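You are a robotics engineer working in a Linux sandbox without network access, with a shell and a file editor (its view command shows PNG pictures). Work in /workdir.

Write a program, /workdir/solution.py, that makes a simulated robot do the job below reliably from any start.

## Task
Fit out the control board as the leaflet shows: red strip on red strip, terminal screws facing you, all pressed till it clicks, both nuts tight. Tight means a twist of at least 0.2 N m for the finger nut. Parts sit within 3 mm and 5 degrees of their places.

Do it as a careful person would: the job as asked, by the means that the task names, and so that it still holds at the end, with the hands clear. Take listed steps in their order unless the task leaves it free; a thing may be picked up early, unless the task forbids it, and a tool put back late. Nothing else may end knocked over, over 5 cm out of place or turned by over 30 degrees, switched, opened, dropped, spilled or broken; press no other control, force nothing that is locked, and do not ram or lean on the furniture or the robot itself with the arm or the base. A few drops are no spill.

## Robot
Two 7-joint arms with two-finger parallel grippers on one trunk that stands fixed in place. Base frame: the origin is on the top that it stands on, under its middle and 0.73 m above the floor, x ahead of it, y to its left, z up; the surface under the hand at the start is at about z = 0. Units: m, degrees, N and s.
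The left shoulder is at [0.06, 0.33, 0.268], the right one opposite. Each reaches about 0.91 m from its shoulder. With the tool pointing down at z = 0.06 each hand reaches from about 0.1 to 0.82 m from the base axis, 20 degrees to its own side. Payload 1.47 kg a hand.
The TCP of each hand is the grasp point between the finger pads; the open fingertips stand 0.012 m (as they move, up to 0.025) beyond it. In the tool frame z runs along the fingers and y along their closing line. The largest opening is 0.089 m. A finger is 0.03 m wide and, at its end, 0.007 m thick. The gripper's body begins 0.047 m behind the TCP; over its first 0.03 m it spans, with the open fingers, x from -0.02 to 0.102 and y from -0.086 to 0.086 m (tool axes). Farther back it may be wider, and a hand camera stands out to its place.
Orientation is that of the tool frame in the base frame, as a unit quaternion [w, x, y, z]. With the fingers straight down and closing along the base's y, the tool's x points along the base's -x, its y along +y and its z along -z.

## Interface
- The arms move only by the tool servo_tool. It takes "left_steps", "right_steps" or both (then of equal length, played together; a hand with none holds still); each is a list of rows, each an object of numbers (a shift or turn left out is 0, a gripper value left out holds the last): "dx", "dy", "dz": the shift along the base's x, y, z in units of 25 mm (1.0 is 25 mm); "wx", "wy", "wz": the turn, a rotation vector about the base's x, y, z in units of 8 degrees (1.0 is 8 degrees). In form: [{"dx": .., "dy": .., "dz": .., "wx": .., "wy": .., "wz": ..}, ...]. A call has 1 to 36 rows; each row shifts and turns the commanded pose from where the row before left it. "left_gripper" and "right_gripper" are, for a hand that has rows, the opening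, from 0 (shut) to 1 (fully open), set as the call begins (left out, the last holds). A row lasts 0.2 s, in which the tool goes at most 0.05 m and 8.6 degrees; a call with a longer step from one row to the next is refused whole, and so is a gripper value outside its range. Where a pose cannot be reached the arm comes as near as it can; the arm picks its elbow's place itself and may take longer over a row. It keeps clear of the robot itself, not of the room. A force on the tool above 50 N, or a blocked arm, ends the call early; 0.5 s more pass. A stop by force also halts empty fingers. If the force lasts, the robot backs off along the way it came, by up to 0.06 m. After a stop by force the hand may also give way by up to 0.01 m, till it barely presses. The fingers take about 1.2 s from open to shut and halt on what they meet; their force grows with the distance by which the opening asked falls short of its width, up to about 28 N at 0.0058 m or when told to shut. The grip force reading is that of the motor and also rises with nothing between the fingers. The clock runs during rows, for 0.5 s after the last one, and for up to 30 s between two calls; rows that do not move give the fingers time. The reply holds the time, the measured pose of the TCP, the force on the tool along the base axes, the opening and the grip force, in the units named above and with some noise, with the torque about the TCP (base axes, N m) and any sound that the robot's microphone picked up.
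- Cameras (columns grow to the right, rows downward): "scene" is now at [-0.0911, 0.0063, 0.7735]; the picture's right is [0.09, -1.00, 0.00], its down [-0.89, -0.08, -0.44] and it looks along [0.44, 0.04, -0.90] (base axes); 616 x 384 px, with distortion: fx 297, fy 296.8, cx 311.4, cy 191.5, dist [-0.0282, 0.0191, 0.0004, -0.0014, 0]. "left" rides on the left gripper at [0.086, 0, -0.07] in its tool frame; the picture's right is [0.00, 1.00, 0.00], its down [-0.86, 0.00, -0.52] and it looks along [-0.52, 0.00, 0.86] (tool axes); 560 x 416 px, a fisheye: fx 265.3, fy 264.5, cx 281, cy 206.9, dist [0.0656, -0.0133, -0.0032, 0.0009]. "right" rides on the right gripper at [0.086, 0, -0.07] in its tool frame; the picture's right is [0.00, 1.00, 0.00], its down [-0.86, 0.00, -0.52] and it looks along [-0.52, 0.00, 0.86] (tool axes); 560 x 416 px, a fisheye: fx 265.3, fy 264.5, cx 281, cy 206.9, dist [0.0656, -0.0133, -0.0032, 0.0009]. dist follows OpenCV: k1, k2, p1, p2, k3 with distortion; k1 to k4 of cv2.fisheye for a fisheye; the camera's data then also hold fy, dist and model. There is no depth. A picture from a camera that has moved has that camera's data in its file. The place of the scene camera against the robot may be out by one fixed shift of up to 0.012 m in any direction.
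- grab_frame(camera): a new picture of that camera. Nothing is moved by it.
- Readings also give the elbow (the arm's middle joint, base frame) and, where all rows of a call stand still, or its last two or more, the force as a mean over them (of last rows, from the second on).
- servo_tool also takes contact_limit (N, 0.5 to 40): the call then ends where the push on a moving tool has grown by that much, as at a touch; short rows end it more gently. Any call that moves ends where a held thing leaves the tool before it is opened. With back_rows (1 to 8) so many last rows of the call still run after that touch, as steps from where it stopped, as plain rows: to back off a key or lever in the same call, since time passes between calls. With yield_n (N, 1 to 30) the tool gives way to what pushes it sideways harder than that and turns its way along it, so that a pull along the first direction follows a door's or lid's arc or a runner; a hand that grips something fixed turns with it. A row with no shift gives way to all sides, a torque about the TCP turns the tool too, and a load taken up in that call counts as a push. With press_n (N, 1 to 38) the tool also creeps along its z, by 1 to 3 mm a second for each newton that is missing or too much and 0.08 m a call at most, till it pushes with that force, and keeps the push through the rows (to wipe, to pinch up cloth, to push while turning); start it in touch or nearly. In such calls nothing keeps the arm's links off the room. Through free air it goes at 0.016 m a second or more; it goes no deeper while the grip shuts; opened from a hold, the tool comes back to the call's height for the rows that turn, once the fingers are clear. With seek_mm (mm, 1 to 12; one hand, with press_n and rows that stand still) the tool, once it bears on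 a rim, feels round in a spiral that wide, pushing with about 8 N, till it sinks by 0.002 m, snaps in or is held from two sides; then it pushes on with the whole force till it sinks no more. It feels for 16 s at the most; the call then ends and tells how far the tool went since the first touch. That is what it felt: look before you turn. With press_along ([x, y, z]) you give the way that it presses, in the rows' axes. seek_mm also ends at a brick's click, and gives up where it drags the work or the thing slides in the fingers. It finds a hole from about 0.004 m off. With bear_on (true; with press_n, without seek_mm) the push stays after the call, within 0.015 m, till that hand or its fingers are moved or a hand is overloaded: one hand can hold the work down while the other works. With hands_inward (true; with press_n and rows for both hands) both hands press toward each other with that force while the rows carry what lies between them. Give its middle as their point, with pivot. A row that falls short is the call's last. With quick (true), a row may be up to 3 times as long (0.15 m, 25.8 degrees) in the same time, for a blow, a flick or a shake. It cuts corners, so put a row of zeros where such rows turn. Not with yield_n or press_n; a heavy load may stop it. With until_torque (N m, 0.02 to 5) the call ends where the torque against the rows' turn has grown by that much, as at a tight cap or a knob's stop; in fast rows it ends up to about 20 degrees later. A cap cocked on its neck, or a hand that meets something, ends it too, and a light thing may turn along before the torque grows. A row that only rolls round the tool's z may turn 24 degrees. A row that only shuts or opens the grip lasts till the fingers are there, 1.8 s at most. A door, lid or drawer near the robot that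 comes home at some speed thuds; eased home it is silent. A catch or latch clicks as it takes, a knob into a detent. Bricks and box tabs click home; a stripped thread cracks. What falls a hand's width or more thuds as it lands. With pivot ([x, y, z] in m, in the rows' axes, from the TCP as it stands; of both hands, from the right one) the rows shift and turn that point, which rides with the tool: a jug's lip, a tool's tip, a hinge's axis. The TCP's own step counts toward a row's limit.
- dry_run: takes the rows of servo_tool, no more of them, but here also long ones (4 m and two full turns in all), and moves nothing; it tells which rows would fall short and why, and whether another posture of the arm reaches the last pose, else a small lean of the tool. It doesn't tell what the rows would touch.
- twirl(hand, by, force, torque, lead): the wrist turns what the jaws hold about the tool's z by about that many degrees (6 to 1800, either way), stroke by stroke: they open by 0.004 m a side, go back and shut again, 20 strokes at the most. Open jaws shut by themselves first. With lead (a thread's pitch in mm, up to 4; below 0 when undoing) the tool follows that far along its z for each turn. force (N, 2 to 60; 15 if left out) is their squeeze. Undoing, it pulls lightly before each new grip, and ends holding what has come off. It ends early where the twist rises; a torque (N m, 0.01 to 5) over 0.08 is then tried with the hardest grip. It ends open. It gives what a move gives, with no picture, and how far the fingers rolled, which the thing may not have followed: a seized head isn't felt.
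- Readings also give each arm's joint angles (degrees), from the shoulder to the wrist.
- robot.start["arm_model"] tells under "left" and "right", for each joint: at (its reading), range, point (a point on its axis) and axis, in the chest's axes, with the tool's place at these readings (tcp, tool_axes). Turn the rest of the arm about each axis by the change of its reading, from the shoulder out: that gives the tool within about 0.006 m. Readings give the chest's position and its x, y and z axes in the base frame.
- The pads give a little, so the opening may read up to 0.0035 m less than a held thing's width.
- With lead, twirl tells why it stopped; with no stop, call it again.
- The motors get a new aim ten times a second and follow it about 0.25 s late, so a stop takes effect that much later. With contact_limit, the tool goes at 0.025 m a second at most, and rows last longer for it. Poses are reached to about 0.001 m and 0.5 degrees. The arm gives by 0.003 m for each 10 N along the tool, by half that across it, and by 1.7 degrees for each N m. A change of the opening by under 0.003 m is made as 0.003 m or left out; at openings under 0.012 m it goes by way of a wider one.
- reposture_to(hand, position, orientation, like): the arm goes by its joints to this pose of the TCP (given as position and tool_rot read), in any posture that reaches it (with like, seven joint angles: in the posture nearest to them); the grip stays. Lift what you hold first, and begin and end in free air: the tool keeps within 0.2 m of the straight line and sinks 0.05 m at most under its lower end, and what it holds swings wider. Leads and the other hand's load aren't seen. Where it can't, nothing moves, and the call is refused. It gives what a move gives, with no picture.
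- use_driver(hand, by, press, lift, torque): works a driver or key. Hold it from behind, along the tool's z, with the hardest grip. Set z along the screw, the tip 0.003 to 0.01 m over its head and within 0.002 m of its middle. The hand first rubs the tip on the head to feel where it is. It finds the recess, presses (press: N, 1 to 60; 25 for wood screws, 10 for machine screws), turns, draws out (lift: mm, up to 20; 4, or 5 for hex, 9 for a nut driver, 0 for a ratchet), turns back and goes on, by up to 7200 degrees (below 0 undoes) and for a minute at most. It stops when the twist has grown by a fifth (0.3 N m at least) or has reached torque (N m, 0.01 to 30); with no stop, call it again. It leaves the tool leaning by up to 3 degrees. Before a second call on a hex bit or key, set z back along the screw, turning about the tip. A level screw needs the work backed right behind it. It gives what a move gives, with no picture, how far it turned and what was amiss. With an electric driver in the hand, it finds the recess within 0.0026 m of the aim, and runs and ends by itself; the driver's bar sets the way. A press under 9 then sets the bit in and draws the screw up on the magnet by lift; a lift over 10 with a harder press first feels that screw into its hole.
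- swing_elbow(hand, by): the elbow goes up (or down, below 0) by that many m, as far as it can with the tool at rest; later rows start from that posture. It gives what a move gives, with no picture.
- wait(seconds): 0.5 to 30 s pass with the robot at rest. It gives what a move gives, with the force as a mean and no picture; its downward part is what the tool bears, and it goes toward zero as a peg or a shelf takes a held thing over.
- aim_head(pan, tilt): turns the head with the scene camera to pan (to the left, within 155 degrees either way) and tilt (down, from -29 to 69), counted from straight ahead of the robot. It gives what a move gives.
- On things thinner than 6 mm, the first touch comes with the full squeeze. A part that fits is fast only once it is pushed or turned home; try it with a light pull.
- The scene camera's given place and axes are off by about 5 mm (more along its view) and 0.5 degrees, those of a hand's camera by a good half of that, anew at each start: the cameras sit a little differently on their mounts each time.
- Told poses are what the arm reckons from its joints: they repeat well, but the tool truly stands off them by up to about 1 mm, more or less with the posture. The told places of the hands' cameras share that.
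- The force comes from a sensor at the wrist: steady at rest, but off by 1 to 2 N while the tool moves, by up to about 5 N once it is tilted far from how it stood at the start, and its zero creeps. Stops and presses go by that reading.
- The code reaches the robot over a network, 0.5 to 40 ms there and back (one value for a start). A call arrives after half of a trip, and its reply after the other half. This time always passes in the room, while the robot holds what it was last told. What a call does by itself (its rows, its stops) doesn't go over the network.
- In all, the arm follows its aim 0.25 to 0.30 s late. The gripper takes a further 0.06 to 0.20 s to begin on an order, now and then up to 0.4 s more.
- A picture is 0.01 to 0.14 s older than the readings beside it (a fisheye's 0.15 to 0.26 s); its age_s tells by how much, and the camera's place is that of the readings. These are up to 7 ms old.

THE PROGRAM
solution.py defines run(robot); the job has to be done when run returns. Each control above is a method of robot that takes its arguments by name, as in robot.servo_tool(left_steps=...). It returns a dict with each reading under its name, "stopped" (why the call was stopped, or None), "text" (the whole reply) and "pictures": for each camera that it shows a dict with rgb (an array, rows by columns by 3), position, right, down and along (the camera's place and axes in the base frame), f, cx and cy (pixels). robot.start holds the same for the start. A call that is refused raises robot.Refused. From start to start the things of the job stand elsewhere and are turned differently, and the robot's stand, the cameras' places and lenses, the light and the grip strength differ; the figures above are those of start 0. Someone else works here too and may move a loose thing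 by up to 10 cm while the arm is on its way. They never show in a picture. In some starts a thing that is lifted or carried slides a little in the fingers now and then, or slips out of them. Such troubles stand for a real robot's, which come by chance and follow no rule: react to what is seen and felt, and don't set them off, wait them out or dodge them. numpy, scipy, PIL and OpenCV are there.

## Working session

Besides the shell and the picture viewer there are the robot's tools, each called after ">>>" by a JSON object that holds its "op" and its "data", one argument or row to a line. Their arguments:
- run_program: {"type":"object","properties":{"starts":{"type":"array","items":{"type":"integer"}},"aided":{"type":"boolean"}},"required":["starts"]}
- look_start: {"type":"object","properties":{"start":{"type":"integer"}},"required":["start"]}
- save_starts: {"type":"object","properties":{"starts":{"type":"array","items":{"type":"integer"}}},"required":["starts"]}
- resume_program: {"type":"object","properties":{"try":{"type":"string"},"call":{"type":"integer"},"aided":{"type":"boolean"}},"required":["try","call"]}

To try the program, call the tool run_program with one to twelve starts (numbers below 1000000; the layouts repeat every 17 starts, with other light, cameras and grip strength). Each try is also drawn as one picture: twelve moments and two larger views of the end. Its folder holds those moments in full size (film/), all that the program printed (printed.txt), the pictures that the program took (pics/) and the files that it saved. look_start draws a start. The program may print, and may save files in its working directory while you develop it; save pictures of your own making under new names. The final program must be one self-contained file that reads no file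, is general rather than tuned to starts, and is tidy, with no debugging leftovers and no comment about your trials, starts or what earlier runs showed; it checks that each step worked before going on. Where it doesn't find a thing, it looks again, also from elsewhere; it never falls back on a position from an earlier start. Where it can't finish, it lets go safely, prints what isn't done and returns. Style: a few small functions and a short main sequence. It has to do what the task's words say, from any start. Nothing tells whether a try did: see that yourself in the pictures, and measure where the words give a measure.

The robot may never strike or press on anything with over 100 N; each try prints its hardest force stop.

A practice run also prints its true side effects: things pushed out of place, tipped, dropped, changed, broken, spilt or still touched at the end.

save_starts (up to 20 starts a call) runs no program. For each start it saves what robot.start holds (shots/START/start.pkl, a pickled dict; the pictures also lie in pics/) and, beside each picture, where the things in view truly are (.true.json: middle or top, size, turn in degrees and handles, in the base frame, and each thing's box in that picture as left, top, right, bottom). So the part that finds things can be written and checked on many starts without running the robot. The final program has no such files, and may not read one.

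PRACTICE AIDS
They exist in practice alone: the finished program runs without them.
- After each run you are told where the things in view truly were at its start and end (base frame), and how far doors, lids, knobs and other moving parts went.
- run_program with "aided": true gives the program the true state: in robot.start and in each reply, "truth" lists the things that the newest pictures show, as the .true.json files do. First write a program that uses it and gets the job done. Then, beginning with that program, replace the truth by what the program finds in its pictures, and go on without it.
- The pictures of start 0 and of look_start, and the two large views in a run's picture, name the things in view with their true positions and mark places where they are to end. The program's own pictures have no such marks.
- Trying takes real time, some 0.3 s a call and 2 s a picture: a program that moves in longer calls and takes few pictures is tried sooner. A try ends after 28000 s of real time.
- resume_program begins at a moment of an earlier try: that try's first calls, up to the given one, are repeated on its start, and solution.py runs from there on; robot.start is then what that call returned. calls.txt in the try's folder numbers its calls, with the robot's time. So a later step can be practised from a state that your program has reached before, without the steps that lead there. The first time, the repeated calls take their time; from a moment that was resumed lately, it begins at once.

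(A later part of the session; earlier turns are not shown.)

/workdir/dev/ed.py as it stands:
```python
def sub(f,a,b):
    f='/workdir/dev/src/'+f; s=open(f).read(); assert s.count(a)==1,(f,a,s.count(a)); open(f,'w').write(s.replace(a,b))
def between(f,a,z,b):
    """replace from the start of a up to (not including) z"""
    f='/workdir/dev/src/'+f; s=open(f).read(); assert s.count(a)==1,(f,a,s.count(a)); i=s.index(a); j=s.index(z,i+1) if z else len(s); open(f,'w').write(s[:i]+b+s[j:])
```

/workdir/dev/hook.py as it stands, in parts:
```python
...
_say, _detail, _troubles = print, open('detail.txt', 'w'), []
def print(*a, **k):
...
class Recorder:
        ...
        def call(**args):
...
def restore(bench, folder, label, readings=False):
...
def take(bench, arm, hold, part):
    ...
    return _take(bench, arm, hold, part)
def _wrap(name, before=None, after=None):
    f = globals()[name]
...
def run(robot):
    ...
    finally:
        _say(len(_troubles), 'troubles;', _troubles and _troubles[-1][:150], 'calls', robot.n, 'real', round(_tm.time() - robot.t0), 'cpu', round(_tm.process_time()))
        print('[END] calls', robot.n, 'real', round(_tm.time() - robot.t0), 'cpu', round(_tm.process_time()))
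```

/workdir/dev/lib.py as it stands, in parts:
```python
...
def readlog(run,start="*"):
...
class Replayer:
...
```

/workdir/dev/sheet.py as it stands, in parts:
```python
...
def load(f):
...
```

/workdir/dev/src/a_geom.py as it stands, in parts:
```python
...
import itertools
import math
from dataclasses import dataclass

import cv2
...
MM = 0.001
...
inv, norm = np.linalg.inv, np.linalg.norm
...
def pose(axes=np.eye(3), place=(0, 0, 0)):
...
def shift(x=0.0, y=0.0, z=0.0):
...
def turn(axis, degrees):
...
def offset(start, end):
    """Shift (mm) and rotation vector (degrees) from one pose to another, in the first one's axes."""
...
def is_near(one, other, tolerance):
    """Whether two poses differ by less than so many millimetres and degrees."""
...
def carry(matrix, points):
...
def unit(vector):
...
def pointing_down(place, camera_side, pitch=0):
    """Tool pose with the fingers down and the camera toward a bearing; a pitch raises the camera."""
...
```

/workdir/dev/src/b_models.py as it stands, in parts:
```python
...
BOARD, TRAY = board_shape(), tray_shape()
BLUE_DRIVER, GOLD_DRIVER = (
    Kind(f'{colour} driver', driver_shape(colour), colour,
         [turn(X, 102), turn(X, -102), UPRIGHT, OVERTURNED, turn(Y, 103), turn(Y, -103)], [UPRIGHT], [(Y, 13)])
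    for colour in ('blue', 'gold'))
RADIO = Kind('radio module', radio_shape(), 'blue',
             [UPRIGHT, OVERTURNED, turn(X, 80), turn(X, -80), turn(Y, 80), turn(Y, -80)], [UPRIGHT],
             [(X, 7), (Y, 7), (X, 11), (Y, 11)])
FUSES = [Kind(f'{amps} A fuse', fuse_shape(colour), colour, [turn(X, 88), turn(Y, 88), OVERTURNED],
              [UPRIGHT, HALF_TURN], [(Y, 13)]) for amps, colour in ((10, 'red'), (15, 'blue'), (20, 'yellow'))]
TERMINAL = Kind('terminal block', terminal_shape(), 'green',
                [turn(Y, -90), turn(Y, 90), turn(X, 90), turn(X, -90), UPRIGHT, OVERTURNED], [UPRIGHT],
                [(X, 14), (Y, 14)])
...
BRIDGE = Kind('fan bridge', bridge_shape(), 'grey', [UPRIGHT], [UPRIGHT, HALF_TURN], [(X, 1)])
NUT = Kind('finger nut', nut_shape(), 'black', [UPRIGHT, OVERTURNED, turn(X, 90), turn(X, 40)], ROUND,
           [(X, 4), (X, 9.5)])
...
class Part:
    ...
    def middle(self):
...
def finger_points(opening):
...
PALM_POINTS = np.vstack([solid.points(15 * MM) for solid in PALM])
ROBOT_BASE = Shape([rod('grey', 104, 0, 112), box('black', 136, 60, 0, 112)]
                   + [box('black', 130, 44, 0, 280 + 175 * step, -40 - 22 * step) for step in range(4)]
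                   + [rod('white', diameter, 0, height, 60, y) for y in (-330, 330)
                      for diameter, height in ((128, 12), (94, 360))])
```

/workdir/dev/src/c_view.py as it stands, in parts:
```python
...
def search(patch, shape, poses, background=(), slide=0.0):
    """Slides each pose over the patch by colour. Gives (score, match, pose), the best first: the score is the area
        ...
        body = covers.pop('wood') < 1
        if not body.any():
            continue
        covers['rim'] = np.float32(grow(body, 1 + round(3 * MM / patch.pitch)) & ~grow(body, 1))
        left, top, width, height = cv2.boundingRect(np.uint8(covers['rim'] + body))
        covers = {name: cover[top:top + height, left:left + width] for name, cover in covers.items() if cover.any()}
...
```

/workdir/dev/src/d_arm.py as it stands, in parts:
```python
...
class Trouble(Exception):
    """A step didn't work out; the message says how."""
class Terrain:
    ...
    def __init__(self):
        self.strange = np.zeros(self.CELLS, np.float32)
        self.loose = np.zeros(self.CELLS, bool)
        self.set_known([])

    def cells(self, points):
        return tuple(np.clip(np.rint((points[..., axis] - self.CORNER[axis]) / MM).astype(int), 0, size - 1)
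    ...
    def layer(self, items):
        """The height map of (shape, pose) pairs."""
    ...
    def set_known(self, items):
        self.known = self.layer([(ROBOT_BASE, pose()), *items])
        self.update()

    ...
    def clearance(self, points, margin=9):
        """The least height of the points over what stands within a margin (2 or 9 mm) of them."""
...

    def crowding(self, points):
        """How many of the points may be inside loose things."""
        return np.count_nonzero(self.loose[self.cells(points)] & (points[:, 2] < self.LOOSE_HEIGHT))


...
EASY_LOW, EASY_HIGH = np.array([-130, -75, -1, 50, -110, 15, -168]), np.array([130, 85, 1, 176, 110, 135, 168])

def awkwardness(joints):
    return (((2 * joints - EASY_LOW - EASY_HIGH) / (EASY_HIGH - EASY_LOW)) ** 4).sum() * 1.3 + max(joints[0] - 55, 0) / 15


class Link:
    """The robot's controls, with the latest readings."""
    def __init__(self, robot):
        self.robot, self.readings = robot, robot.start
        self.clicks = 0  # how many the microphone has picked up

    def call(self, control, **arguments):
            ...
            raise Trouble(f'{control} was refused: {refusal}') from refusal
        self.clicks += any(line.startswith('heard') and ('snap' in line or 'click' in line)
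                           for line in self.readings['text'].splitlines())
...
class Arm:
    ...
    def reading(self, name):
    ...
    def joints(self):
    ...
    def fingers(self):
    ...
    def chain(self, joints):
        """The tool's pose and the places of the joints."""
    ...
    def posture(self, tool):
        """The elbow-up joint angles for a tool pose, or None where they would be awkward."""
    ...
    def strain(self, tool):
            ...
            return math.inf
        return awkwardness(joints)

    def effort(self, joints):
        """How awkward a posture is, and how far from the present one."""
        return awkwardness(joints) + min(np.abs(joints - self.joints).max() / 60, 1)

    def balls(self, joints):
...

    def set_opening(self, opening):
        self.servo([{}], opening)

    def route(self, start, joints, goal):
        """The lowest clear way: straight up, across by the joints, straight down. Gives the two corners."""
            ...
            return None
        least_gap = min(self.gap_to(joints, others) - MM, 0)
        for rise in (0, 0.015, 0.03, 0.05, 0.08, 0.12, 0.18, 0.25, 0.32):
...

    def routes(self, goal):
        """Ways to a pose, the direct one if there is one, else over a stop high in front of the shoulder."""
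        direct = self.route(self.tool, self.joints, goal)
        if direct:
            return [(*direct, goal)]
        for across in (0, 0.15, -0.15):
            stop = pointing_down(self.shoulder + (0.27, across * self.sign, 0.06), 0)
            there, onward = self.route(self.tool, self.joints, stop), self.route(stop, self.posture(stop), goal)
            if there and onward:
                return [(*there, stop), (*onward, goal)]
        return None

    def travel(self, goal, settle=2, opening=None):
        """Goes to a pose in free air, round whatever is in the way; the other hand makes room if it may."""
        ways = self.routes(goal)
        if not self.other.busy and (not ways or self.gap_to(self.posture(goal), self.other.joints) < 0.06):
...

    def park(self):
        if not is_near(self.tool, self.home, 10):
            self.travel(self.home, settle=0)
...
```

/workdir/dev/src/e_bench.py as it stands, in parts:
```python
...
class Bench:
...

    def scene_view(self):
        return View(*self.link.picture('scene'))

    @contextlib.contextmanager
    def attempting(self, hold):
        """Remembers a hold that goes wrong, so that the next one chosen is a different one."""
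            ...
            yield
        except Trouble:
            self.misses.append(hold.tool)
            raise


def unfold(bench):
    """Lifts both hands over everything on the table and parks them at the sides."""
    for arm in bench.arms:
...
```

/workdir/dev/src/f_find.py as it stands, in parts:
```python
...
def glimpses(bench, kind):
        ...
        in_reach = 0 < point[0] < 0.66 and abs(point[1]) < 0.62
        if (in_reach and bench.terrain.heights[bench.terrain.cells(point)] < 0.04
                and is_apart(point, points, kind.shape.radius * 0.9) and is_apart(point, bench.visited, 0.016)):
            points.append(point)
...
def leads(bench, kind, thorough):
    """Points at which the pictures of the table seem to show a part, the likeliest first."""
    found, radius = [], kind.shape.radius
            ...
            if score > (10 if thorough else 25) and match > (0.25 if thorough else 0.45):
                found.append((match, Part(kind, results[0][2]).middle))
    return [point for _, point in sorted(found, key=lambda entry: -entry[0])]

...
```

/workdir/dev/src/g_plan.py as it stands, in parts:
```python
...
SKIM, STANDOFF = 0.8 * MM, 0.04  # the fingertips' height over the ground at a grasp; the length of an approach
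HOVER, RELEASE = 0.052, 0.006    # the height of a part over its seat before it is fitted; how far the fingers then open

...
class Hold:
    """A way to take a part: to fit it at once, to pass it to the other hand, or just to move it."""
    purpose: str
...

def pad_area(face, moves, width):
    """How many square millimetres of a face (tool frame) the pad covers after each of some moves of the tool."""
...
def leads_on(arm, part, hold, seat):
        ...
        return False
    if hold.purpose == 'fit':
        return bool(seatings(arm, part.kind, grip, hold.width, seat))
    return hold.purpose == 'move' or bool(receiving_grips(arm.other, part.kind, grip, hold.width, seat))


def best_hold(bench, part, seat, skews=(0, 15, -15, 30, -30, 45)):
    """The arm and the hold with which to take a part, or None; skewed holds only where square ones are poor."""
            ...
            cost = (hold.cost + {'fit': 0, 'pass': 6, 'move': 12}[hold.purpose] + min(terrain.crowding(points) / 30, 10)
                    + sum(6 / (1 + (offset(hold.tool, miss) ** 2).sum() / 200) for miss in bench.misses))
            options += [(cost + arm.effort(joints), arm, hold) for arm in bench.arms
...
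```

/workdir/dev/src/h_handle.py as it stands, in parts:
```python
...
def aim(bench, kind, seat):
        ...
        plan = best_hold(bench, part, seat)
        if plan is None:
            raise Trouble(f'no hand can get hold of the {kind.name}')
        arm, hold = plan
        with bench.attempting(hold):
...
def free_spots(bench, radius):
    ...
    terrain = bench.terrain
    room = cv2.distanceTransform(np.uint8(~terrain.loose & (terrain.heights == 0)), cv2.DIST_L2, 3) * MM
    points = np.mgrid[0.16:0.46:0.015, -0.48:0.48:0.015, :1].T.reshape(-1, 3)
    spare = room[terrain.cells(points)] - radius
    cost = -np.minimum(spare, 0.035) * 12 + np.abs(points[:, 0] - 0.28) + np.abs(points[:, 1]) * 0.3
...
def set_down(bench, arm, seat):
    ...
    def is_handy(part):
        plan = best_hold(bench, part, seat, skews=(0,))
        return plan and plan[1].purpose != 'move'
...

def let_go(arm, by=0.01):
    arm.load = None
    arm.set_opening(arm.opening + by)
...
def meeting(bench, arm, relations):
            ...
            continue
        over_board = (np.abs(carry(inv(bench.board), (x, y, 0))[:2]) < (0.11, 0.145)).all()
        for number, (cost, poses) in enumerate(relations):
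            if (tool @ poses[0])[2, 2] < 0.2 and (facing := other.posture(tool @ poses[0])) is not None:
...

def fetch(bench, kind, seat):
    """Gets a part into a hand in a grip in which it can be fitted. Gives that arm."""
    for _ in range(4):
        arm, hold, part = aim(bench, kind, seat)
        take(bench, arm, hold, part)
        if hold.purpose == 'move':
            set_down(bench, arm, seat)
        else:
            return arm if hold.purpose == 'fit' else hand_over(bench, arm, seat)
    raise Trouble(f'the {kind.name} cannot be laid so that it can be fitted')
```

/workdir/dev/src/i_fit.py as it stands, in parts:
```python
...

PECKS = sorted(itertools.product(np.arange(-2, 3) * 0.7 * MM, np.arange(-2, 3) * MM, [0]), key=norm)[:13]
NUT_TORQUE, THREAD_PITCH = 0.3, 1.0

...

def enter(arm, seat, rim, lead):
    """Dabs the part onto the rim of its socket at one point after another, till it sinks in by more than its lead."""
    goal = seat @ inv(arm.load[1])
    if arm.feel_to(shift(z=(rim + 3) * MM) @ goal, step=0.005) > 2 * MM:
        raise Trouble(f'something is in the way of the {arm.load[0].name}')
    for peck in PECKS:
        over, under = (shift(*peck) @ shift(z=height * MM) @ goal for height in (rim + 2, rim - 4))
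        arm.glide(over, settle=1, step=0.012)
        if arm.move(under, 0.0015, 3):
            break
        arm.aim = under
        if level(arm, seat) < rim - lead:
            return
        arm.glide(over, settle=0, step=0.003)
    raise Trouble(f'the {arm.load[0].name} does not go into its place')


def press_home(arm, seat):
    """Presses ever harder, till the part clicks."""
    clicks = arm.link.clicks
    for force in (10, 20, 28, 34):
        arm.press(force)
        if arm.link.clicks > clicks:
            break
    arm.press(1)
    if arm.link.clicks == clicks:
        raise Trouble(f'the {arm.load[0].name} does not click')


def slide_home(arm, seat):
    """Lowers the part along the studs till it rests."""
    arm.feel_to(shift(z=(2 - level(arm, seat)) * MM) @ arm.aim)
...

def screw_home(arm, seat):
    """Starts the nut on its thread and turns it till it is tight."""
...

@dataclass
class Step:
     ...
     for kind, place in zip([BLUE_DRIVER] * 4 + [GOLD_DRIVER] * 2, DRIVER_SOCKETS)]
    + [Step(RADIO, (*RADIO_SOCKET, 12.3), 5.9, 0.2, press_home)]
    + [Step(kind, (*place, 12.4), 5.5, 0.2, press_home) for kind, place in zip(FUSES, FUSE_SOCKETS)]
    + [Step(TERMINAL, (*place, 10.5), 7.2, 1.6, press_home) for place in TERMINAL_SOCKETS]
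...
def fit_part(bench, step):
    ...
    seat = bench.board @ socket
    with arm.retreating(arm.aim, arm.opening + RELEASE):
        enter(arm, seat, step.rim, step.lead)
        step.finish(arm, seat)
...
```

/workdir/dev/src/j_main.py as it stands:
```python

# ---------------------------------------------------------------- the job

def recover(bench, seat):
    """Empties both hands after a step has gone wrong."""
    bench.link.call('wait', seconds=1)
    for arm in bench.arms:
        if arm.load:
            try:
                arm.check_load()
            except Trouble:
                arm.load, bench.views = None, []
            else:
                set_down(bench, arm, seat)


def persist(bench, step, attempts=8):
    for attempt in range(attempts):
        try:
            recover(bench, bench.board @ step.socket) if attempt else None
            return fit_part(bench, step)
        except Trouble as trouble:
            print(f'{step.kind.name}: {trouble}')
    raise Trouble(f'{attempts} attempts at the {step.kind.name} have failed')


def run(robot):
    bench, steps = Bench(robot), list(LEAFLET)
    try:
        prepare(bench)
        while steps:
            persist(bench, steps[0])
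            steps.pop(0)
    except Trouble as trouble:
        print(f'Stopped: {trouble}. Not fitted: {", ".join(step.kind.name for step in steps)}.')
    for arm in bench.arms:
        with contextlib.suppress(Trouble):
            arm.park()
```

```bash
cd /workdir/dev; export OMP_NUM_THREADS=1 OPENBLAS_NUM_THREADS=1; cat > /tmp/e.py <<'EOF'
from ed import *
# --- arm
sub('d_arm.py', """        self.clicks = 0  # how many the microphone has picked up
""", """        self.clicked = False  # set when the microphone picks up a click
""")
sub('d_arm.py', "self.clicks += any(", "self.clicked |= any(")
sub('d_arm.py', """        return awkwardness(joints)

    def effort(self, joints):
        \"\"\"How awkward a posture is, and how far from the present one.\"\"\"
        return awkwardness(joints) + min(np.abs(joints - self.joints).max() / 60, 1)
""", """        return self.awkwardness(joints)

    def awkwardness(self, joints):
        \"\"\"Grows toward the joints' limits, across the robot's front and near the other arm's base.\"\"\"
        return ((((2 * joints - EASY_LOW - EASY_HIGH) / (EASY_HIGH - EASY_LOW)) ** 4).sum() * 1.3
                + max(joints[0] - 55, 0) / 15 + 150 * max(0.06 - self.gap_to(joints, self.other.parked), 0))

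    def effort(self, joints):
        \"\"\"How awkward a posture is, and how far from the present one.\"\"\"
        return self.awkwardness(joints) + min(np.abs(joints - self.joints).max() / 60, 1)
""")
between('d_arm.py', "def awkwardness(joints):", "class Link:", "")
sub('d_arm.py', """        except Trouble:
            for stop in (*poses[1:-1], goal):
                self.glide(stop, settle=0)
        else:
""", """        except Trouble:
            for stop in (*poses[1:-1], goal):
                if self.move(stop, 0.03) or not is_near(self.tool, stop, 5):
                    self.break_free()
                    raise
        else:
""")
sub('d_arm.py', """    def park(self):
""", """    def break_free(self):
        \"\"\"Feels its way a little toward the free air over the middle of the table.\"\"\"
        self.feel_to(shift(*0.07 * unit((0.3, 0, 0.25) - self.aim[:3, 3])) @ self.aim, step=0.005)

    def park(self):
""")
# --- finding
sub('f_find.py', """        if (in_reach and bench.terrain.heights[bench.terrain.cells(point)] < 0.04
""", """        if (in_reach and bench.terrain.may_bear(point)
""")
sub('d_arm.py', """        self.loose = np.zeros(self.CELLS, bool)
        self.set_known([])
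""", """        self.loose = np.zeros(self.CELLS, bool)
        self.robot = self.layer([(ROBOT_BASE, pose())])
        self.set_known([])
""")
sub('d_arm.py', "self.known = self.layer([(ROBOT_BASE, pose()), *items])", "self.known = np.maximum(self.robot, self.layer(items))")
sub('d_arm.py', """    def crowding(self, points):
""", """    def may_bear(self, point):
        \"\"\"Whether a loose part could lie at a point.\"\"\"
        return self.robot[self.cells(point)] == 0 and self.strange[self.cells(point)] < 0.04

    def crowding(self, points):
""")
sub('f_find.py', """                found.append((match, Part(kind, results[0][2]).middle))
""", """                middle = Part(kind, results[0][2]).middle
                found.append((match + bench.is_over_board(middle), middle))
""")
sub('f_find.py', '''seem to show a part, the likeliest first."""''', '''seem to show a part: those on the board, then the likeliest."""''')
sub('e_bench.py', """    def scene_view(self):
""", """    def is_over_board(self, point, margin=0.0):
        return (np.abs(carry(inv(self.board), point)[:2]) < BOARD.corners.max(0)[:2] + margin).all()

    def scene_view(self):
""")
sub('h_handle.py', """        over_board = (np.abs(carry(inv(bench.board), (x, y, 0))[:2]) < (0.11, 0.145)).all()
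""", """        over_board = bench.is_over_board(tool[:3, 3], 0.04)
""")
sub('c_view.py', """        if not body.any():
            continue
""", """        if not body.any():
            found.append((0, 0, placed))
            continue
""")
# --- dragging
sub('h_handle.py', """def let_go(arm, by=0.01):
""", '''def fingertip_poses(point):
    """Poses of the shut hand, upright or leaning, in which its lowest edge is at a point."""
    for side, pitch, roll in itertools.product(range(0, 360, 20), (0, -20, 20, 40), (0, 20, -20)):
        tool = pointing_down(point, side, pitch) @ turn(X, roll)
        tips = carry(tool, finger_points(0))
        yield (abs(pitch) + abs(roll)) / 10, shift(*point - tips[tips[:, 2] < tips[:, 2].min() + MM].mean(0)) @ tool


def drag(bench, part):
    """Draws a part that is hard to grip toward free room, under the tips of the shut fingers."""
    terrain, points = bench.terrain, carry(part.pose, part.kind.points)
    top = np.r_[part.middle[:2], points[:, 2].max()]

    def hindrance(way):
        track = (points[::5] + np.linspace(0.2, 1, 5)[:, None, None] * way).reshape(-1, 3)
        return (100 * np.mean(terrain.heights[terrain.cells(track)] > points[:, 2].min() + MM)
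                + 10 * terrain.crowding(track) / len(track) + 20 * norm((top + 1.5 * way - (0.28, 0, 0)) * (1, 0.5, 0))
                - 20 * terrain.room()[terrain.cells(top + way)] + bench.chance.random() / 2)

    way = min((turn(Z, angle)[:3, 0] * DRAG for angle in range(0, 360, 15)), key=hindrance)
    options = [(lean + arm.effort(joints) + bench.misgivings(tool), arm, tool) for lean, tool in fingertip_poses(top)
               for arm in bench.arms if (joints := arm.posture(tool)) is not None]
    for _, arm, tool in sorted(options, key=lambda option: option[0]):
        stops = [shift(*move) @ tool for move in (0 * way, way, STANDOFF * Z, STANDOFF * Z + way)]
        if all(arm.strain(stop) < math.inf and terrain.clearance(carry(stop, finger_points(0)), 2) > 0 for stop in stops):
            bench.misses.append(tool)
            arm.travel(stops[2], opening=0)
            arm.feel_to(shift(z=-4 * MM) @ tool, 2)
            arm.servo([dict(zip(('dx', 'dy'), way / 0.025 / 12))] * 12, press_n=4, press_along=[0, 0, -1])
            arm.aim = arm.tool
            arm.glide(shift(z=STANDOFF + 0.005) @ arm.aim, settle=0, step=0.012)
            note_part(bench, part.middle, [Part(part.kind, shift(*way) @ part.pose)])
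            return
    note_part(bench, part.middle, [])
    raise Trouble(f'no hand can get at the {part.kind.name}')


def let_go(arm, by=0.01):
''')
sub('h_handle.py', """    room = cv2.distanceTransform(np.uint8(~terrain.loose & (terrain.heights == 0)), cv2.DIST_L2, 3) * MM
""", "")
sub('h_handle.py', "spare = room[terrain.cells(points)] - radius", "spare = terrain.room()[terrain.cells(points)] - radius")
sub('d_arm.py', """    def may_bear(self, point):
""", """    def room(self):
        \"\"\"For each cell, how far the bare table reaches round it.\"\"\"
        return cv2.distanceTransform(np.uint8(~self.loose & (self.heights == 0)), cv2.DIST_L2, 3) * MM

    def may_bear(self, point):
""")
sub('h_handle.py', """    top = np.r_[part.middle[:2], points[:, 2].max()]
""", """    top, room = np.r_[part.middle[:2], points[:, 2].max()], terrain.room()
""")
sub('h_handle.py', "20 * terrain.room()[terrain.cells(top + way)]", "20 * room[terrain.cells(top + way)]")
sub('g_plan.py', "sum(6 / (1 + (offset(hold.tool, miss) ** 2).sum() / 200) for miss in bench.misses))", "bench.misgivings(hold.tool))")
sub('e_bench.py', """    @contextlib.contextmanager
    def attempting""", """    def misgivings(self, tool):
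        \"\"\"A cost for tool poses near those at which something has gone wrong.\"\"\"
        return sum(6 / (1 + (offset(tool, miss) ** 2).sum() / 200) for miss in self.misses)

    @contextlib.contextmanager
    def attempting""")
sub('g_plan.py', """HOVER, RELEASE""", """DRAG = 0.045                     # how far a part is drawn out of a tight place
HOVER, RELEASE""")
EOF
PYTHONPATH=. python3 /tmp/e.py
cat > x7.py <<'EOF'
def _run(robot):
    bench = Bench(robot); restore(bench, '/workdir/runs/018_start4', 's0')
    for arm in bench.arms: arm.aim = arm.tool
    for kind in (FUSES[2], BLUE_DRIVER, RADIO, TERMINAL, FUSES[0], GOLD_DRIVER, NUT, TERMINAL, BLUE_DRIVER, BRIDGE):
        try:
            view, g = find(bench, kind); part = g[0]; map_loose(bench, [view], [part.item]); n = robot.n
            drag(bench, part); want = bench.parts[0].middle
            view, g = find(bench, kind); now = g[0]; bench.parts = []
            _say(kind.name, n, (part.middle / MM).round(), 'meant', ((want - part.middle) / MM).round(), 'went', ((now.middle - part.middle) / MM).round(), 'turn', offset(part.pose, now.pose)[3:].round())
        except Trouble as t: _say(kind.name, t)
EOF
./mk.sh hook.py x7.py; grep -m1 s0 ../runs/018_start4/detail.txt; python3 - <<'EOF'
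exec(open('/workdir/dev/lib.py').read())
log=readlog(18,0); e=[e for e in log if e['name']=='twirl'][0]; print([k for k in e['reply']])
EOF
ls ../runs/018_start4 | head -30; sed -n '70,73p' ../runs/018_start4/calls.txt | cut -c1-100
```

```text
[s0] call 72 t=124 real=183 cpu=26
['stopped', 'text', 'time_s', 'left_position', 'left_tool_rot', 'left_ft_force', 'left_mean force', 'left_wrist_torque', 'left_opening', 'left_grip_force', 'left_joint angles', 'left_elbow', 'right_position', 'right_tool_rot', 'right_ft_force', 'right_mean force', 'right_wrist_torque', 'right_opening', 'right_grip_force', 'right_joint angles', 'right_elbow', 'chest position', 'chest axes', 'head pan, tilt', 'fingers rolled', 'strokes', 'truth', 'pictures']
calls.txt
cp_s0.pkl
cp_s1.pkl
cp_s2.pkl
cp_s3.pkl
cp_s4.pkl
cp_s5.pkl
cp_s6.pkl
cp_s7.pkl
cp_s8.pkl
cp_s9.pkl
detail.txt
film
film.png
g_0093.jpg
g_0100.jpg
g_0157.jpg
g_0164.jpg
g_0191.jpg
g_0198.jpg
g_0234.jpg
g_0241.jpg
g_0293.jpg
g_0300.jpg
g_0344.jpg
g_0351.jpg
g_0537.jpg
g_0544.jpg
g_0592.jpg
g_0599.jpg
70 122.6 s reposture_to
71 123.7 s servo_tool
72 123.7 s grab_frame
73 131.2 s reposture_to
```

>>> {"op": "resume_program", "data": {
  "try": "018_start4",
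  "call": 72
}}

```text
start 4: the program ran to its end; ended at 387 s after 127 calls; force stops 0; side effects: none; picture: runs/019_start4/film.png
truly, at the start (base frame, m): bridge pillar middle [0.407, 0.268, 0.013], turned 68.0 degrees; bridge pillar middle [0.437, 0.207, 0.013], turned -57.0 degrees; fan bridge middle [0.308, 0.327, 0.007], turned -4.0 degrees; blue motor driver middle [0.121, 0.109, 0.007], turned -128.0 degrees; blue motor driver middle [0.461, -0.175, 0.007], turned -89.0 degrees; blue motor driver middle [0.168, -0.195, 0.007], turned -88.0 degrees; blue motor driver middle [0.147, 0.043, 0.007], turned 103.0 degrees; gold motor driver middle [0.451, 0.144, 0.007], turned 172.0 degrees; gold motor driver middle [0.242, -0.013, 0.007], turned -51.0 degrees; radio module middle [0.173, 0.19, 0.007], turned -7.0 degrees; ten amp fuse middle [0.376, -0.057, 0.006], turned 73.0 degrees; fifteen amp fuse middle [0.185, -0.154, 0.002], turned -145.0 degrees; twenty amp fuse middle [0.075, 0.048, 0.002], turned -67.0 degrees; terminal block middle [0.206, 0.125, 0.006], turned -90.0 degrees; terminal block middle [0.449, 0.086, 0.006], turned 81.0 degrees; terminal block middle [0.41, -0.244, 0.006], turned 6.0 degrees
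truly, at the end (base frame, m): bridge pillar middle [0.408, 0.256, 0.013], turned 71.0 degrees; bridge pillar middle [0.437, 0.207, 0.013], turned -57.0 degrees; fan bridge middle [0.297, 0.285, 0.007], turned -2.0 degrees; blue motor driver middle [0.121, 0.109, 0.007], turned -128.0 degrees; blue motor driver middle [0.43, -0.176, 0.007], turned -90.0 degrees; blue motor driver middle [0.169, -0.195, 0.007], turned -89.0 degrees; blue motor driver middle [0.147, 0.043, 0.007], turned 103.0 degrees; gold motor driver middle [0.451, 0.144, 0.007], turned 172.0 degrees; gold motor driver middle [0.242, -0.013, 0.007], turned -51.0 degrees; radio module middle [0.178, 0.189, 0.007], turned -7.0 degrees; ten amp fuse middle [0.336, -0.044, 0.002], turned 73.0 degrees; fifteen amp fuse middle [0.138, -0.075, 0.002], turned -145.0 degrees; twenty amp fuse middle [0.107, 0.016, 0.002], turned -67.0 degrees; terminal block middle [0.206, 0.125, 0.006], turned -90.0 degrees; terminal block middle [0.43, 0.054, 0.006], turned 81.0 degrees; terminal block middle [0.373, -0.222, 0.006], turned 6.0 degrees
20 A fuse 4 [75. 48.  2.] meant [ 32. -32.   0.] went [ 32. -32.   0.] turn [ 0.  1. -0.]
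blue driver 21 [ 461. -176.    8.] meant [-45.   0.   0.] went [-32.  -1.  -0.] turn [ 1. -2. -0.]
radio module 31 [173. 191.   7.] meant [45.  0.  0.] went [ 46. 153.  -0.] turn [-0.  1.  2.]
terminal block 47 [ 410. -244.    6.] meant [-39.  22.   0.] went [-37.  22.  -0.] turn [-0.  0. -1.]
10 A fuse 58 [376. -57.   6.] meant [-43.  12.   0.] went [-41.  12.  -4.] turn [ 1.  1. -1.]
gold driver 68 [452. 144.   8.] meant [-22.  39.   0.] went [-209. -157.    0.] turn [  -1. -136.  -27.]
finger nut the left hand finds no clear way
terminal block 92 [449.  85.   6.] meant [-23. -39.   0.] went [-19. -31.   1.] turn [179.   3.  -1.]
blue driver 106 [ 168. -196.    8.] meant [32. 32.  0.] went [-21. 238.  -0.] turn [ -2. 165.  34.]
fan bridge 118 [309. 328.   7.] meant [-12. -43.   0.] went [-12. -42.  -0.] turn [0. 0. 3.]
0 troubles; [] calls 127 real 322 cpu 79
```

```bash
cd /workdir/dev; export OMP_NUM_THREADS=1 OPENBLAS_NUM_THREADS=1; python3 calls.py 19 4 0 127 | grep -E 'feel_to<drag| drag' | cut -c1-130; python3 calls.py 19 4 77 90 | cut -c1-130
```

```text
9 147.3 r move<feel_to<drag 12 [81.1 49.5 32.5] [ 0.1 -1.   0.3] 0.0 stopped in row 12 (right hand): the forc 
10 150.2 r drag<_run 12 [113.1  17.6  31.7] [-1.2 -0.4  3.4] 0.0  
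23 176.0 r move<feel_to<drag 12 [ 461.9 -175.4   39.8] [-0.1 -0.4  1. ] 0.0 stopped in row 12 (right hand): the forc 
24 178.9 r drag<_run 12 [ 417.4 -175.1   39. ] [1.9 0.2 4. ] 0.0  
33 197.9 l move<feel_to<drag 13 [171.2 194.3  41.9] [ 1.  -0.3  1.1] 0.0 stopped in row 13 (left hand): the force 
34 200.9 l drag<_run 12 [216.7 194.3  34.2] [ 0.5  0.3 -0.2] 0.0  
49 228.2 r move<feel_to<drag 12 [ 410.6 -244.6   36.6] [ 0.4 -0.1  0.1] 0.0 stopped in row 12 (right hand): the forc 
50 231.2 r drag<_run 12 [ 373.3 -222.    36.3] [ 1.9 -0.7  4.7] 0.0  
61 250.6 r move<feel_to<drag 12 [376.4 -56.8  33.1] [ 0.3 -0.3  0.9] 0.0 stopped in row 12 (right hand): the forc 
62 253.6 r drag<_run 12 [332.6 -45.2  31. ] [ 0.4 -0.2  0. ] 0.0  
72 272.1 l move<feel_to<drag 12 [451.9 144.4  40.4] [ 0.4 -0.1  0.5] 0.0 stopped in row 12 (left hand): the force 
73 275.0 l drag<_run 12 [429.1 183.3  27.2] [ 0.7  0.2 -0.4] 0.0  
96 322.5 r move<feel_to<drag 12 [449.4  86.1  36.1] [ 0.2 -0.4  0.9] 0.0 stopped in row 12 (right hand): the forc 
97 325.4 r drag<_run 12 [426.9  48.3  36.3] [0.8 1.7 3.7] 0.0  
108 349.3 r move<feel_to<drag 13 [ 164.3 -197.9   43.5] [0.  0.  0.8] 0.0 stopped in row 13 (right hand): the forc 
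109 352.3 r drag<_run 12 [ 196.7 -165.8   32.6] [ 0.1 -0.5 -0.7] 0.0  
121 378.3 l move<feel_to<drag 13 [309.9 327.8  38.5] [ 0.4 -0.2  0. ] 0.0 stopped in row 13 (left hand): the force 
122 381.3 l drag<_run 12 [298.2 285.3  38.3] [0.8 1.3 2.4] 0.0  
77 279.9 l look<close_view<find 0 [429.3 218.3  67.3] [ 0.6  0.1 -0.6] 88.3  
78 286.4 r swing_to<travel<close_view 0 [228.2 -11.6  75.4] [ 0.1 -0.7 -0.5] 88.3  
79 287.6 r move<glide<travel 3 [228.4 -11.8  75.3] [ 0.2 -0.6 -0.6] 88.3  
80 287.6 r look<close_view<find 0 [228.4 -11.8  75.3] [ 0.2 -0.6 -0.6] 88.3  
81 291.1 l move<glide<travel 1 [429.5 218.4  82.1] [ 0.6  0.  -0.7] 88.3  
82 293.4 l swing_to<travel<park 0 [269.2 580.3 330.2] [ 1.   0.3 -0.5] 88.3  
83 297.4 r swing_to<travel<close_view 0 [170.3 184.5  50.7] [ 0.2 -0.3 -0.4] 88.3  
84 298.5 r move<glide<travel 3 [170.3 184.3  50.8] [ 0.2 -0.5 -0.5] 88.3  
85 298.5 r look<close_view<find 0 [170.3 184.3  50.8] [ 0.2 -0.5 -0.5] 88.3  
86 302.2 r move<glide<travel 6 [169.7 184.5 198.6] [ 0.1 -0.6 -0.2] 88.3  
87 303.0 r move<glide<travel 2 [169.7 184.4 199.4] [-0.1 -0.2 -0.7] 88.3  
88 305.6 r move<glide<travel 1 [169.7 184.5 199.3] [-0.2 -0.2 -0.6] 88.3  
89 306.3 r move<glide<travel 1 [169.7 184.5 199.3] [-0.2 -0.3 -0.6] 88.3  
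90 310.4 r swing_to<travel<close_view 0 [415.   84.6  65.9] [0.2 0.2 0.1] 88.3  
```

```bash
cd /workdir/dev; export OMP_NUM_THREADS=1 OPENBLAS_NUM_THREADS=1; cat > /tmp/e.py <<'EOF'
from ed import *
between('h_handle.py', "def fingertip_poses(", "def let_go", '''def drag(bench, arm, hold, part):
    """Draws a part out of a tight place, under the tips of the shut fingers."""
    terrain, points, room = bench.terrain, carry(part.pose, part.kind.points[::5]), bench.terrain.room()

    def hindrance(way):
        track = (points + np.linspace(0.2, 1, 5)[:, None, None] * way).reshape(-1, 3)
        return (100 * np.mean(terrain.heights[terrain.cells(track)] > points[:, 2].min() + MM)
                + 10 * terrain.crowding(track) / len(track) - 20 * room[terrain.cells(part.middle + way)]
                + 20 * norm((part.middle + way - (0.28, 0, 0)) * (1, 0.5, 0)) + bench.chance.random() / 2
                + max(arm.strain(shift(*way + height * Z) @ hold.tool) for height in (0, STANDOFF)) / 10)

    way = min((turn(Z, angle)[:3, 0] * DRAG for angle in range(0, 360, 15)), key=hindrance)
    bench.misses.append(hold.tool)
    arm.set_opening(0)
    arm.feel_to(shift(z=-4 * MM) @ hold.tool, 2)
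    arm.servo([dict(zip(('dx', 'dy'), way / 0.025 / 12))] * 12, press_n=4, press_along=[0, 0, -1])
    arm.aim = arm.tool
    arm.glide(shift(z=STANDOFF + 0.005) @ arm.aim, settle=0, step=0.012)
    note_part(bench, part.middle, [Part(part.kind, shift(*way / 2) @ part.pose)])


''')
sub('g_plan.py', """def pad_area(""", '''def tip_holds(terrain, part):
    """Poses of the shut hand, upright or leaning, in which its lowest edge is on top of the part."""
    top = np.r_[part.middle[:2], carry(part.pose, part.kind.points)[:, 2].max()]
    for side, pitch, roll in itertools.product(range(0, 360, 20), (0, -20, 20, 40), (0, 20, -20)):
        tool = pointing_down(top, side, pitch) @ turn(X, roll)
        tips = carry(tool, finger_points(0))
        tool = shift(*top - tips[tips[:, 2] < tips[:, 2].min() + MM].mean(0)) @ tool
        if terrain.clearance(carry(tool, finger_points(0)), 2) > 0:
            yield Hold('drag', tool, 0, 0, (abs(pitch) + abs(roll)) / 15)


def pad_area(''')
sub('g_plan.py', "to fit it at once, to pass it to the other hand, or just to move it.", "to fit it at once, to pass it to the other hand, or just to move or drag it.")
sub('g_plan.py', """    if hold.purpose == 'fit':
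        return bool(seatings(arm, part.kind, grip, hold.width, seat))
    return hold.purpose == 'move' or bool(receiving_grips(arm.other, part.kind, grip, hold.width, seat))
""", """    if hold.purpose == 'fit':
        return bool(seatings(arm, part.kind, grip, hold.width, seat))
    return hold.purpose != 'pass' or bool(receiving_grips(arm.other, part.kind, grip, hold.width, seat))
""")
between('g_plan.py', "def best_hold(", None, '''def best_hold(bench, part, seat, makeshifts=True):
    """The arm and the hold with which to take a part, or None; skewed holds and drags where square ones are poor."""
    terrain, best = bench.terrain, (math.inf, None)
    families = [itertools.chain(top_holds(terrain, part), side_holds(terrain, part, 0))]
    if makeshifts:
        families += [*(side_holds(terrain, part, skew) for skew in (15, -15, 30, -30, 45)), tip_holds(terrain, part)]
    for number, holds in enumerate(families):
        options = []
        for hold in holds:
            points = np.vstack([swept(hold.tool, hold.width, hold.opening), *[carry(hold.tool, PALM_POINTS)] * 20])
            cost = (hold.cost + PURPOSE_COSTS[hold.purpose] + min(terrain.crowding(points) / 30, 10)
                    + bench.misgivings(hold.tool))
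            options += [(cost + arm.effort(joints), arm, hold) for arm in bench.arms
                        if (joints := arm.posture(hold.tool)) is not None]
        for cost, arm, hold in sorted(options, key=lambda option: option[0]):
            if cost < best[0] and leads_on(arm, part, hold, seat):
                best = cost, (arm, hold)
        if best[0] < 19 + number * 0.7:
            break
    return best[1]
''')
sub('g_plan.py', "DRAG = 0.045 ", "PURPOSE_COSTS = {'fit': 0, 'pass': 6, 'move': 12, 'drag': 19}\nDRAG = 0.045 ")
sub('h_handle.py', "skews=(0,))", "makeshifts=False)")
sub('h_handle.py', """        if plan is None:
""", """        if plan is None:
            note_part(bench, part.middle, [])
""")
between('h_handle.py', "def fetch(", None, '''def fetch(bench, kind, seat):
    """Gets a part into a hand in a grip in which it can be fitted. Gives that arm."""
    for _ in range(4):
        arm, hold, part = aim(bench, kind, seat)
        if hold.purpose == 'drag':
            drag(bench, arm, hold, part)
            continue
        take(bench, arm, hold, part)
        if hold.purpose != 'move':
            return arm if hold.purpose == 'fit' else hand_over(bench, arm, seat)
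        set_down(bench, arm, seat)
    raise Trouble(f'the {kind.name} cannot be laid so that it can be fitted')
''')
# --- routes
sub('d_arm.py', "def route(self, start, joints, goal):", "def route(self, start, joints, goal, margin):")
sub('d_arm.py', "least_gap = min(self.gap_to(joints, others) - MM, 0)", "least_gap = min(self.gap_to(joints, others) - MM, self.gap_to(end, others) - MM, margin)")
between('d_arm.py', "    def routes(", "    def travel(", '''    def routes(self, goal):
        """Ways to a pose, the direct one if there is one, else over a stop high in front of the shoulder."""
        for margin in (0.04, 0):
            direct = self.route(self.tool, self.joints, goal, margin)
            if direct:
                return [(*direct, goal)]
            for across in (0, 0.15, -0.15):
                stop = pointing_down(self.shoulder + (0.27, across * self.sign, 0.06), 0)
                there = self.route(self.tool, self.joints, stop, margin)
                onward = there and self.route(stop, self.posture(stop), goal, margin)
                if onward:
                    return [(*there, stop), (*onward, goal)]
        return None

''')
# --- fitting
between('i_fit.py', "def enter(", "def slide_home", '''def enter(arm, seat, rim, lead):
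    """Dabs the part onto the rim of its socket at one point after another, till it sinks in by more than its lead."""
    goal = seat @ inv(arm.load[1])
    if arm.feel_to(shift(z=(rim + 4) * MM) @ goal, step=0.005) > 2 * MM:
        raise Trouble(f'something is in the way of the {arm.load[0].name}')
    arm.link.clicked = False
    for peck in PECKS[:7] + PECKS:
        arm.glide(shift(*peck, (rim + 2) * MM) @ goal, settle=1, step=0.012)
        under = shift(*peck, (rim - 4) * MM) @ goal
        if arm.move(under, 0.0015, 3):
            break
        arm.aim = under
        if arm.link.clicked or level(arm, seat) < rim - lead:
            return
        rim = max(rim, level(arm, seat))
        arm.glide(shift(*peck, (rim + 2) * MM) @ goal, settle=0, step=0.003)
    raise Trouble(f'the {arm.load[0].name} does not go into its place')


def press_home(arm, seat):
    """Presses ever harder, till the part clicks."""
    for force in (10, 20, 28, 34):
        arm.press(force)
        if arm.link.clicked:
            break
    arm.press(1)
    if not arm.link.clicked or level(arm, seat) > 3.5:
        raise Trouble(f'the {arm.load[0].name} does not click home')


''')
sub('i_fit.py', "np.arange(-2, 3) * MM, [0]), key=norm)", "np.arange(-2, 3) * MM), key=norm)")
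between('i_fit.py', "def screw_home(", "@dataclass", '''def is_tight(stopped):
    """Whether the reason for which the twirling has ended tells of enough twist."""
    slipped = re.search(r'about (\\d*\\.\\d+) N m', stopped)
    return 'torque asked' in stopped or bool(slipped) and float(slipped[1]) > LEAST_TORQUE


def screw_home(arm, seat):
    """Starts the nut on its thread and turns it till it is down and tight; takes it off again if it jams."""
    arm.press(4)
    arm.servo([{'wz': -2}] * 6 + [{}], press_n=4)
    arm.press(1, 4)
    start, rolled, stops = arm.tool[:3, 3], 0, []
    while rolled < 2 * NUT_TRAVEL and len(stops) < 3:
        reply = arm.twirl(by=720, force=15 + 10 * len(stops), torque=NUT_TORQUE, lead=THREAD_PITCH)
        rolled += abs(reply['fingers rolled'])
        if reply['stopped']:
            if rolled > 0.75 * NUT_TRAVEL and is_tight(reply['stopped']):
                return
            stops.append(reply['stopped'])
        arm.move(pose(arm.aim[:3, :3], start - min(rolled, NUT_TRAVEL) / 360 * THREAD_PITCH * MM * Z), 0.004, 2)
    for _ in range(3):
        arm.twirl(by=-1080, force=25, lead=-THREAD_PITCH)
        if arm.reading('grip_force') > 8:
            break
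    else:
        arm.load = None
    raise Trouble(f'the nut does not go down and come tight: {stops}')


''')
sub('i_fit.py', "NUT_TORQUE, THREAD_PITCH = 0.3, 1.0", """NUT_TORQUE, LEAST_TORQUE = 0.3, 0.225  # N m: the twist that is asked for, and the least that will do
THREAD_PITCH, NUT_TRAVEL = 1.0, 2070    # mm; degrees from the start of the thread down to the bridge""")
sub('d_arm.py', """    def set_opening(self, opening):
""", """    def twirl(self, **options):
        reply = self.link.call('twirl', hand=self.side, **options)
        self.aim = self.tool
        return reply

    def set_opening(self, opening):
""")
sub('a_geom.py', "import math\n", "import math\nimport re\n")
sub('i_fit.py', "5.9, 0.2, press_home", "6.3, 0.6, press_home")
sub('i_fit.py', "5.5, 0.2, press_home", "5.9, 0.6, press_home")
open('/workdir/dev/src/j_main.py','w').write('''

# ---------------------------------------------------------------- the job

def empty_hands(bench, seat):
    """Puts down what the hands hold after a step has gone wrong; a lost part calls for new pictures of the table."""
    bench.link.call('wait', seconds=1)
    for arm in bench.arms:
        arm.aim = arm.tool
        if arm.load and arm.opening < 2 * MM:
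            arm.load, bench.views = None, []
        if arm.load:
            set_down(bench, arm, seat)


def persist(bench, step):
    """Fits a part, from the beginning again whenever something goes wrong."""
    for attempt in range(ATTEMPTS):
        try:
            if attempt:
                empty_hands(bench, bench.board @ step.socket)
            if attempt % 4 == 3:
                bench.views = []
                withdraw(bench)
            return fit_part(bench, step)
        except Trouble as trouble:
            print(f'{step.kind.name}: {trouble}')
    raise Trouble(f'{ATTEMPTS} attempts at the {step.kind.name} have failed')


def withdraw(bench):
    """Parks both hands clear of the work."""
    for arm in bench.arms * 2:
        try:
            arm.park()
        except Trouble:
            arm.break_free()


def run(robot):
    bench, steps = Bench(robot), list(LEAFLET)
    try:
        prepare(bench)
        while steps:
            persist(bench, steps[0])
            steps.pop(0)
    except Trouble as trouble:
        print(f'Stopped: {trouble}. Not fitted: {", ".join(step.kind.name for step in steps)}.')
        with contextlib.suppress(Trouble):
            empty_hands(bench, None)
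    withdraw(bench)
''')
sub('j_main.py', "def empty_hands(", "ATTEMPTS = 14\n\n\ndef empty_hands(")
sub('h_handle.py', """        plan = best_hold(bench, part, seat, makeshifts=False)
""", """        plan = seat is not None and best_hold(bench, part, seat, makeshifts=False)
""")
sub('i_fit.py', """    with arm.retreating(arm.aim, arm.opening + RELEASE):
""", """    with arm.retreating(arm.aim, arm.opening + RELEASE):
""")
EOF
PYTHONPATH=. python3 /tmp/e.py
python3 - <<'EOF'
s=open('/workdir/dev/hook.py').read()
s=s.replace("def _wrap(name","""_drag = drag
def drag(bench, arm, hold, part):
    print('   drag', bench.link.robot.n, part.kind.name, (part.middle / MM).round(), arm.side)
    return _drag(bench, arm, hold, part)
def _wrap(name""",1)
s=s.replace("'cpu', round(_tm.process_time()))\n        print('[END]","'cpu', round(_tm.process_time()), 'MB', __import__('resource').getrusage(0).ru_maxrss // 1024)\n        print('[END]")
open('/workdir/dev/hook.py','w').write(s)
EOF
./mk.sh hook.py; cat t_m2.py; time python3 t_m2.py
```

```text
from lib import *
H=[x for k in (0,1) for x in pickle.load(open(f'/workdir/v/hyp{k}.pkl','rb'))]
CASES=[(8,3,(.097,-.021)),(8,12,(.056,-.428)),(9,4,(.074,.048)),(9,9,(.093,.162))]
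for run,st,xy in CASES:
    b=offline(run,st)
    parts=[Part(KN[x['true']],max([g for g in x['G'] if g['kind']==x['true']],key=lambda g:g['s2']+.1*g['g'])['pose']) for x in H if x['st']==st]+[Part(BRIDGE,truepose(t)) for t in b.truth if t['name']=='fan bridge']
    p=min(parts,key=lambda p:norm(p.middle[:2]-xy)); b.terrain.loose&=~grow(b.terrain.layer([p.item])>0,4)
    for k in range(4):
        t=time.time(); o=best_hold(b,p,seat_of(b,p.kind))
        if o is None: print(st,'NONE'); break
        a,h=o; print(st,a.side,h.purpose,f'pitch {math.degrees(math.asin(h.tool[2,0])):.0f} cam {bearing(h.tool[:,0]):.0f}',a.posture(h.tool).round(),round(h.cost,1),'route',bool(a.routes(shift(z=STANDOFF)@h.tool)),round(time.time()-t,1)); b.misses.append(h.tool)
3 right move pitch -22 cam 10 [ 73.   3.   0. 152.  32.  40.  37.] 1.9 route True 0.6
3 right move pitch 40 cam -170 [  63.   13.    0.  142.   38.   58. -156.] 2.4 route True 0.5
3 left move pitch -22 cam -5 [ 74.   8.   0. 145.  33.  40.  41.] 2.9 route True 1.9
3 left move pitch -22 cam -20 [ 74.  11.   0. 141.  26.  45.  33.] 4.4 route True 3.7
12 right move pitch -31 cam -74 [-83. -19.   0. 175.  -6.  55.  -4.] 4.7 route True 2.5
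12 right move pitch -31 cam -119 [-106.  -19.    0.  175.    8.   55.    6.] 7.2 route True 3.4
12 right move pitch -31 cam -74 [-83. -19.   0. 175.  -6.  55.  -4.] 4.7 route True 3.5
12 right drag pitch 40 cam 140 [-79.  -7.   0. 165.  -7.  65. 154.] 4.0 route True 3.4
4 right move pitch -31 cam 52 [ 80.  24.   0. 121.  15.  64.  17.] 9.9 route True 3.1
4 right drag pitch 40 cam 160 [  68.   22.    0.  129.   42.   63. -130.] 4.0 route True 3.1
4 right move pitch 52 cam -128 [  76.   41.    0.  100.   18.   89. -166.] 10.3 route True 3.2
4 right drag pitch 40 cam 180 [  72.   28.    0.  118.   29.   72. -135.] 4.0 route True 3.3
9 right fit pitch 0 cam -109 [  86.   23.    0.  123.    0.   33. -165.] 2.9 route True 0.3
9 right fit pitch 0 cam 71 [ 86.  23.   0. 123.   0.  33.  15.] 2.9 route True 0.3
9 right fit pitch 0 cam -109 [  86.   23.    0.  123.    0.   33. -165.] 2.9 route True 0.3
9 right fit pitch 0 cam 71 [ 86.  23.   0. 123.   0.  33.  15.] 2.9 route True 0.3
real	0m42.624s
user	0m41.622s
sys	0m0.542s
```

```bash
cd /workdir/dev; export OMP_NUM_THREADS=1 OPENBLAS_NUM_THREADS=1; cat > /tmp/m.py <<'EOF'
exec(open('/workdir/dev/lib.py').read())
import resource
R=lambda:resource.getrusage(0).ru_maxrss//1024
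print(R())
log=[e for e in readlog(18,4) if e['n']<90]; print(R())
b=Bench(Replayer(log,0,90))
try: prepare(b); print(R()); persist(b,LEAFLET[0])
except Halt as h: print(h)
print(R())
EOF
python3 /tmp/m.py; cat /sys/fs/cgroup/memory.max 2>/dev/null; df -h /workdir | tail -1; du -sh /workdir/runs; (nohup bash -c 'while true; do free -m | awk "/Mem/{print \$3}"; sleep 30; done' > /tmp/mem.txt 2>&1 &)
```

```text
82
132
367
90 reposture_to None
367
/dev/vda        252G  3.4G   78G   5% /
1.8G	/workdir/runs
```

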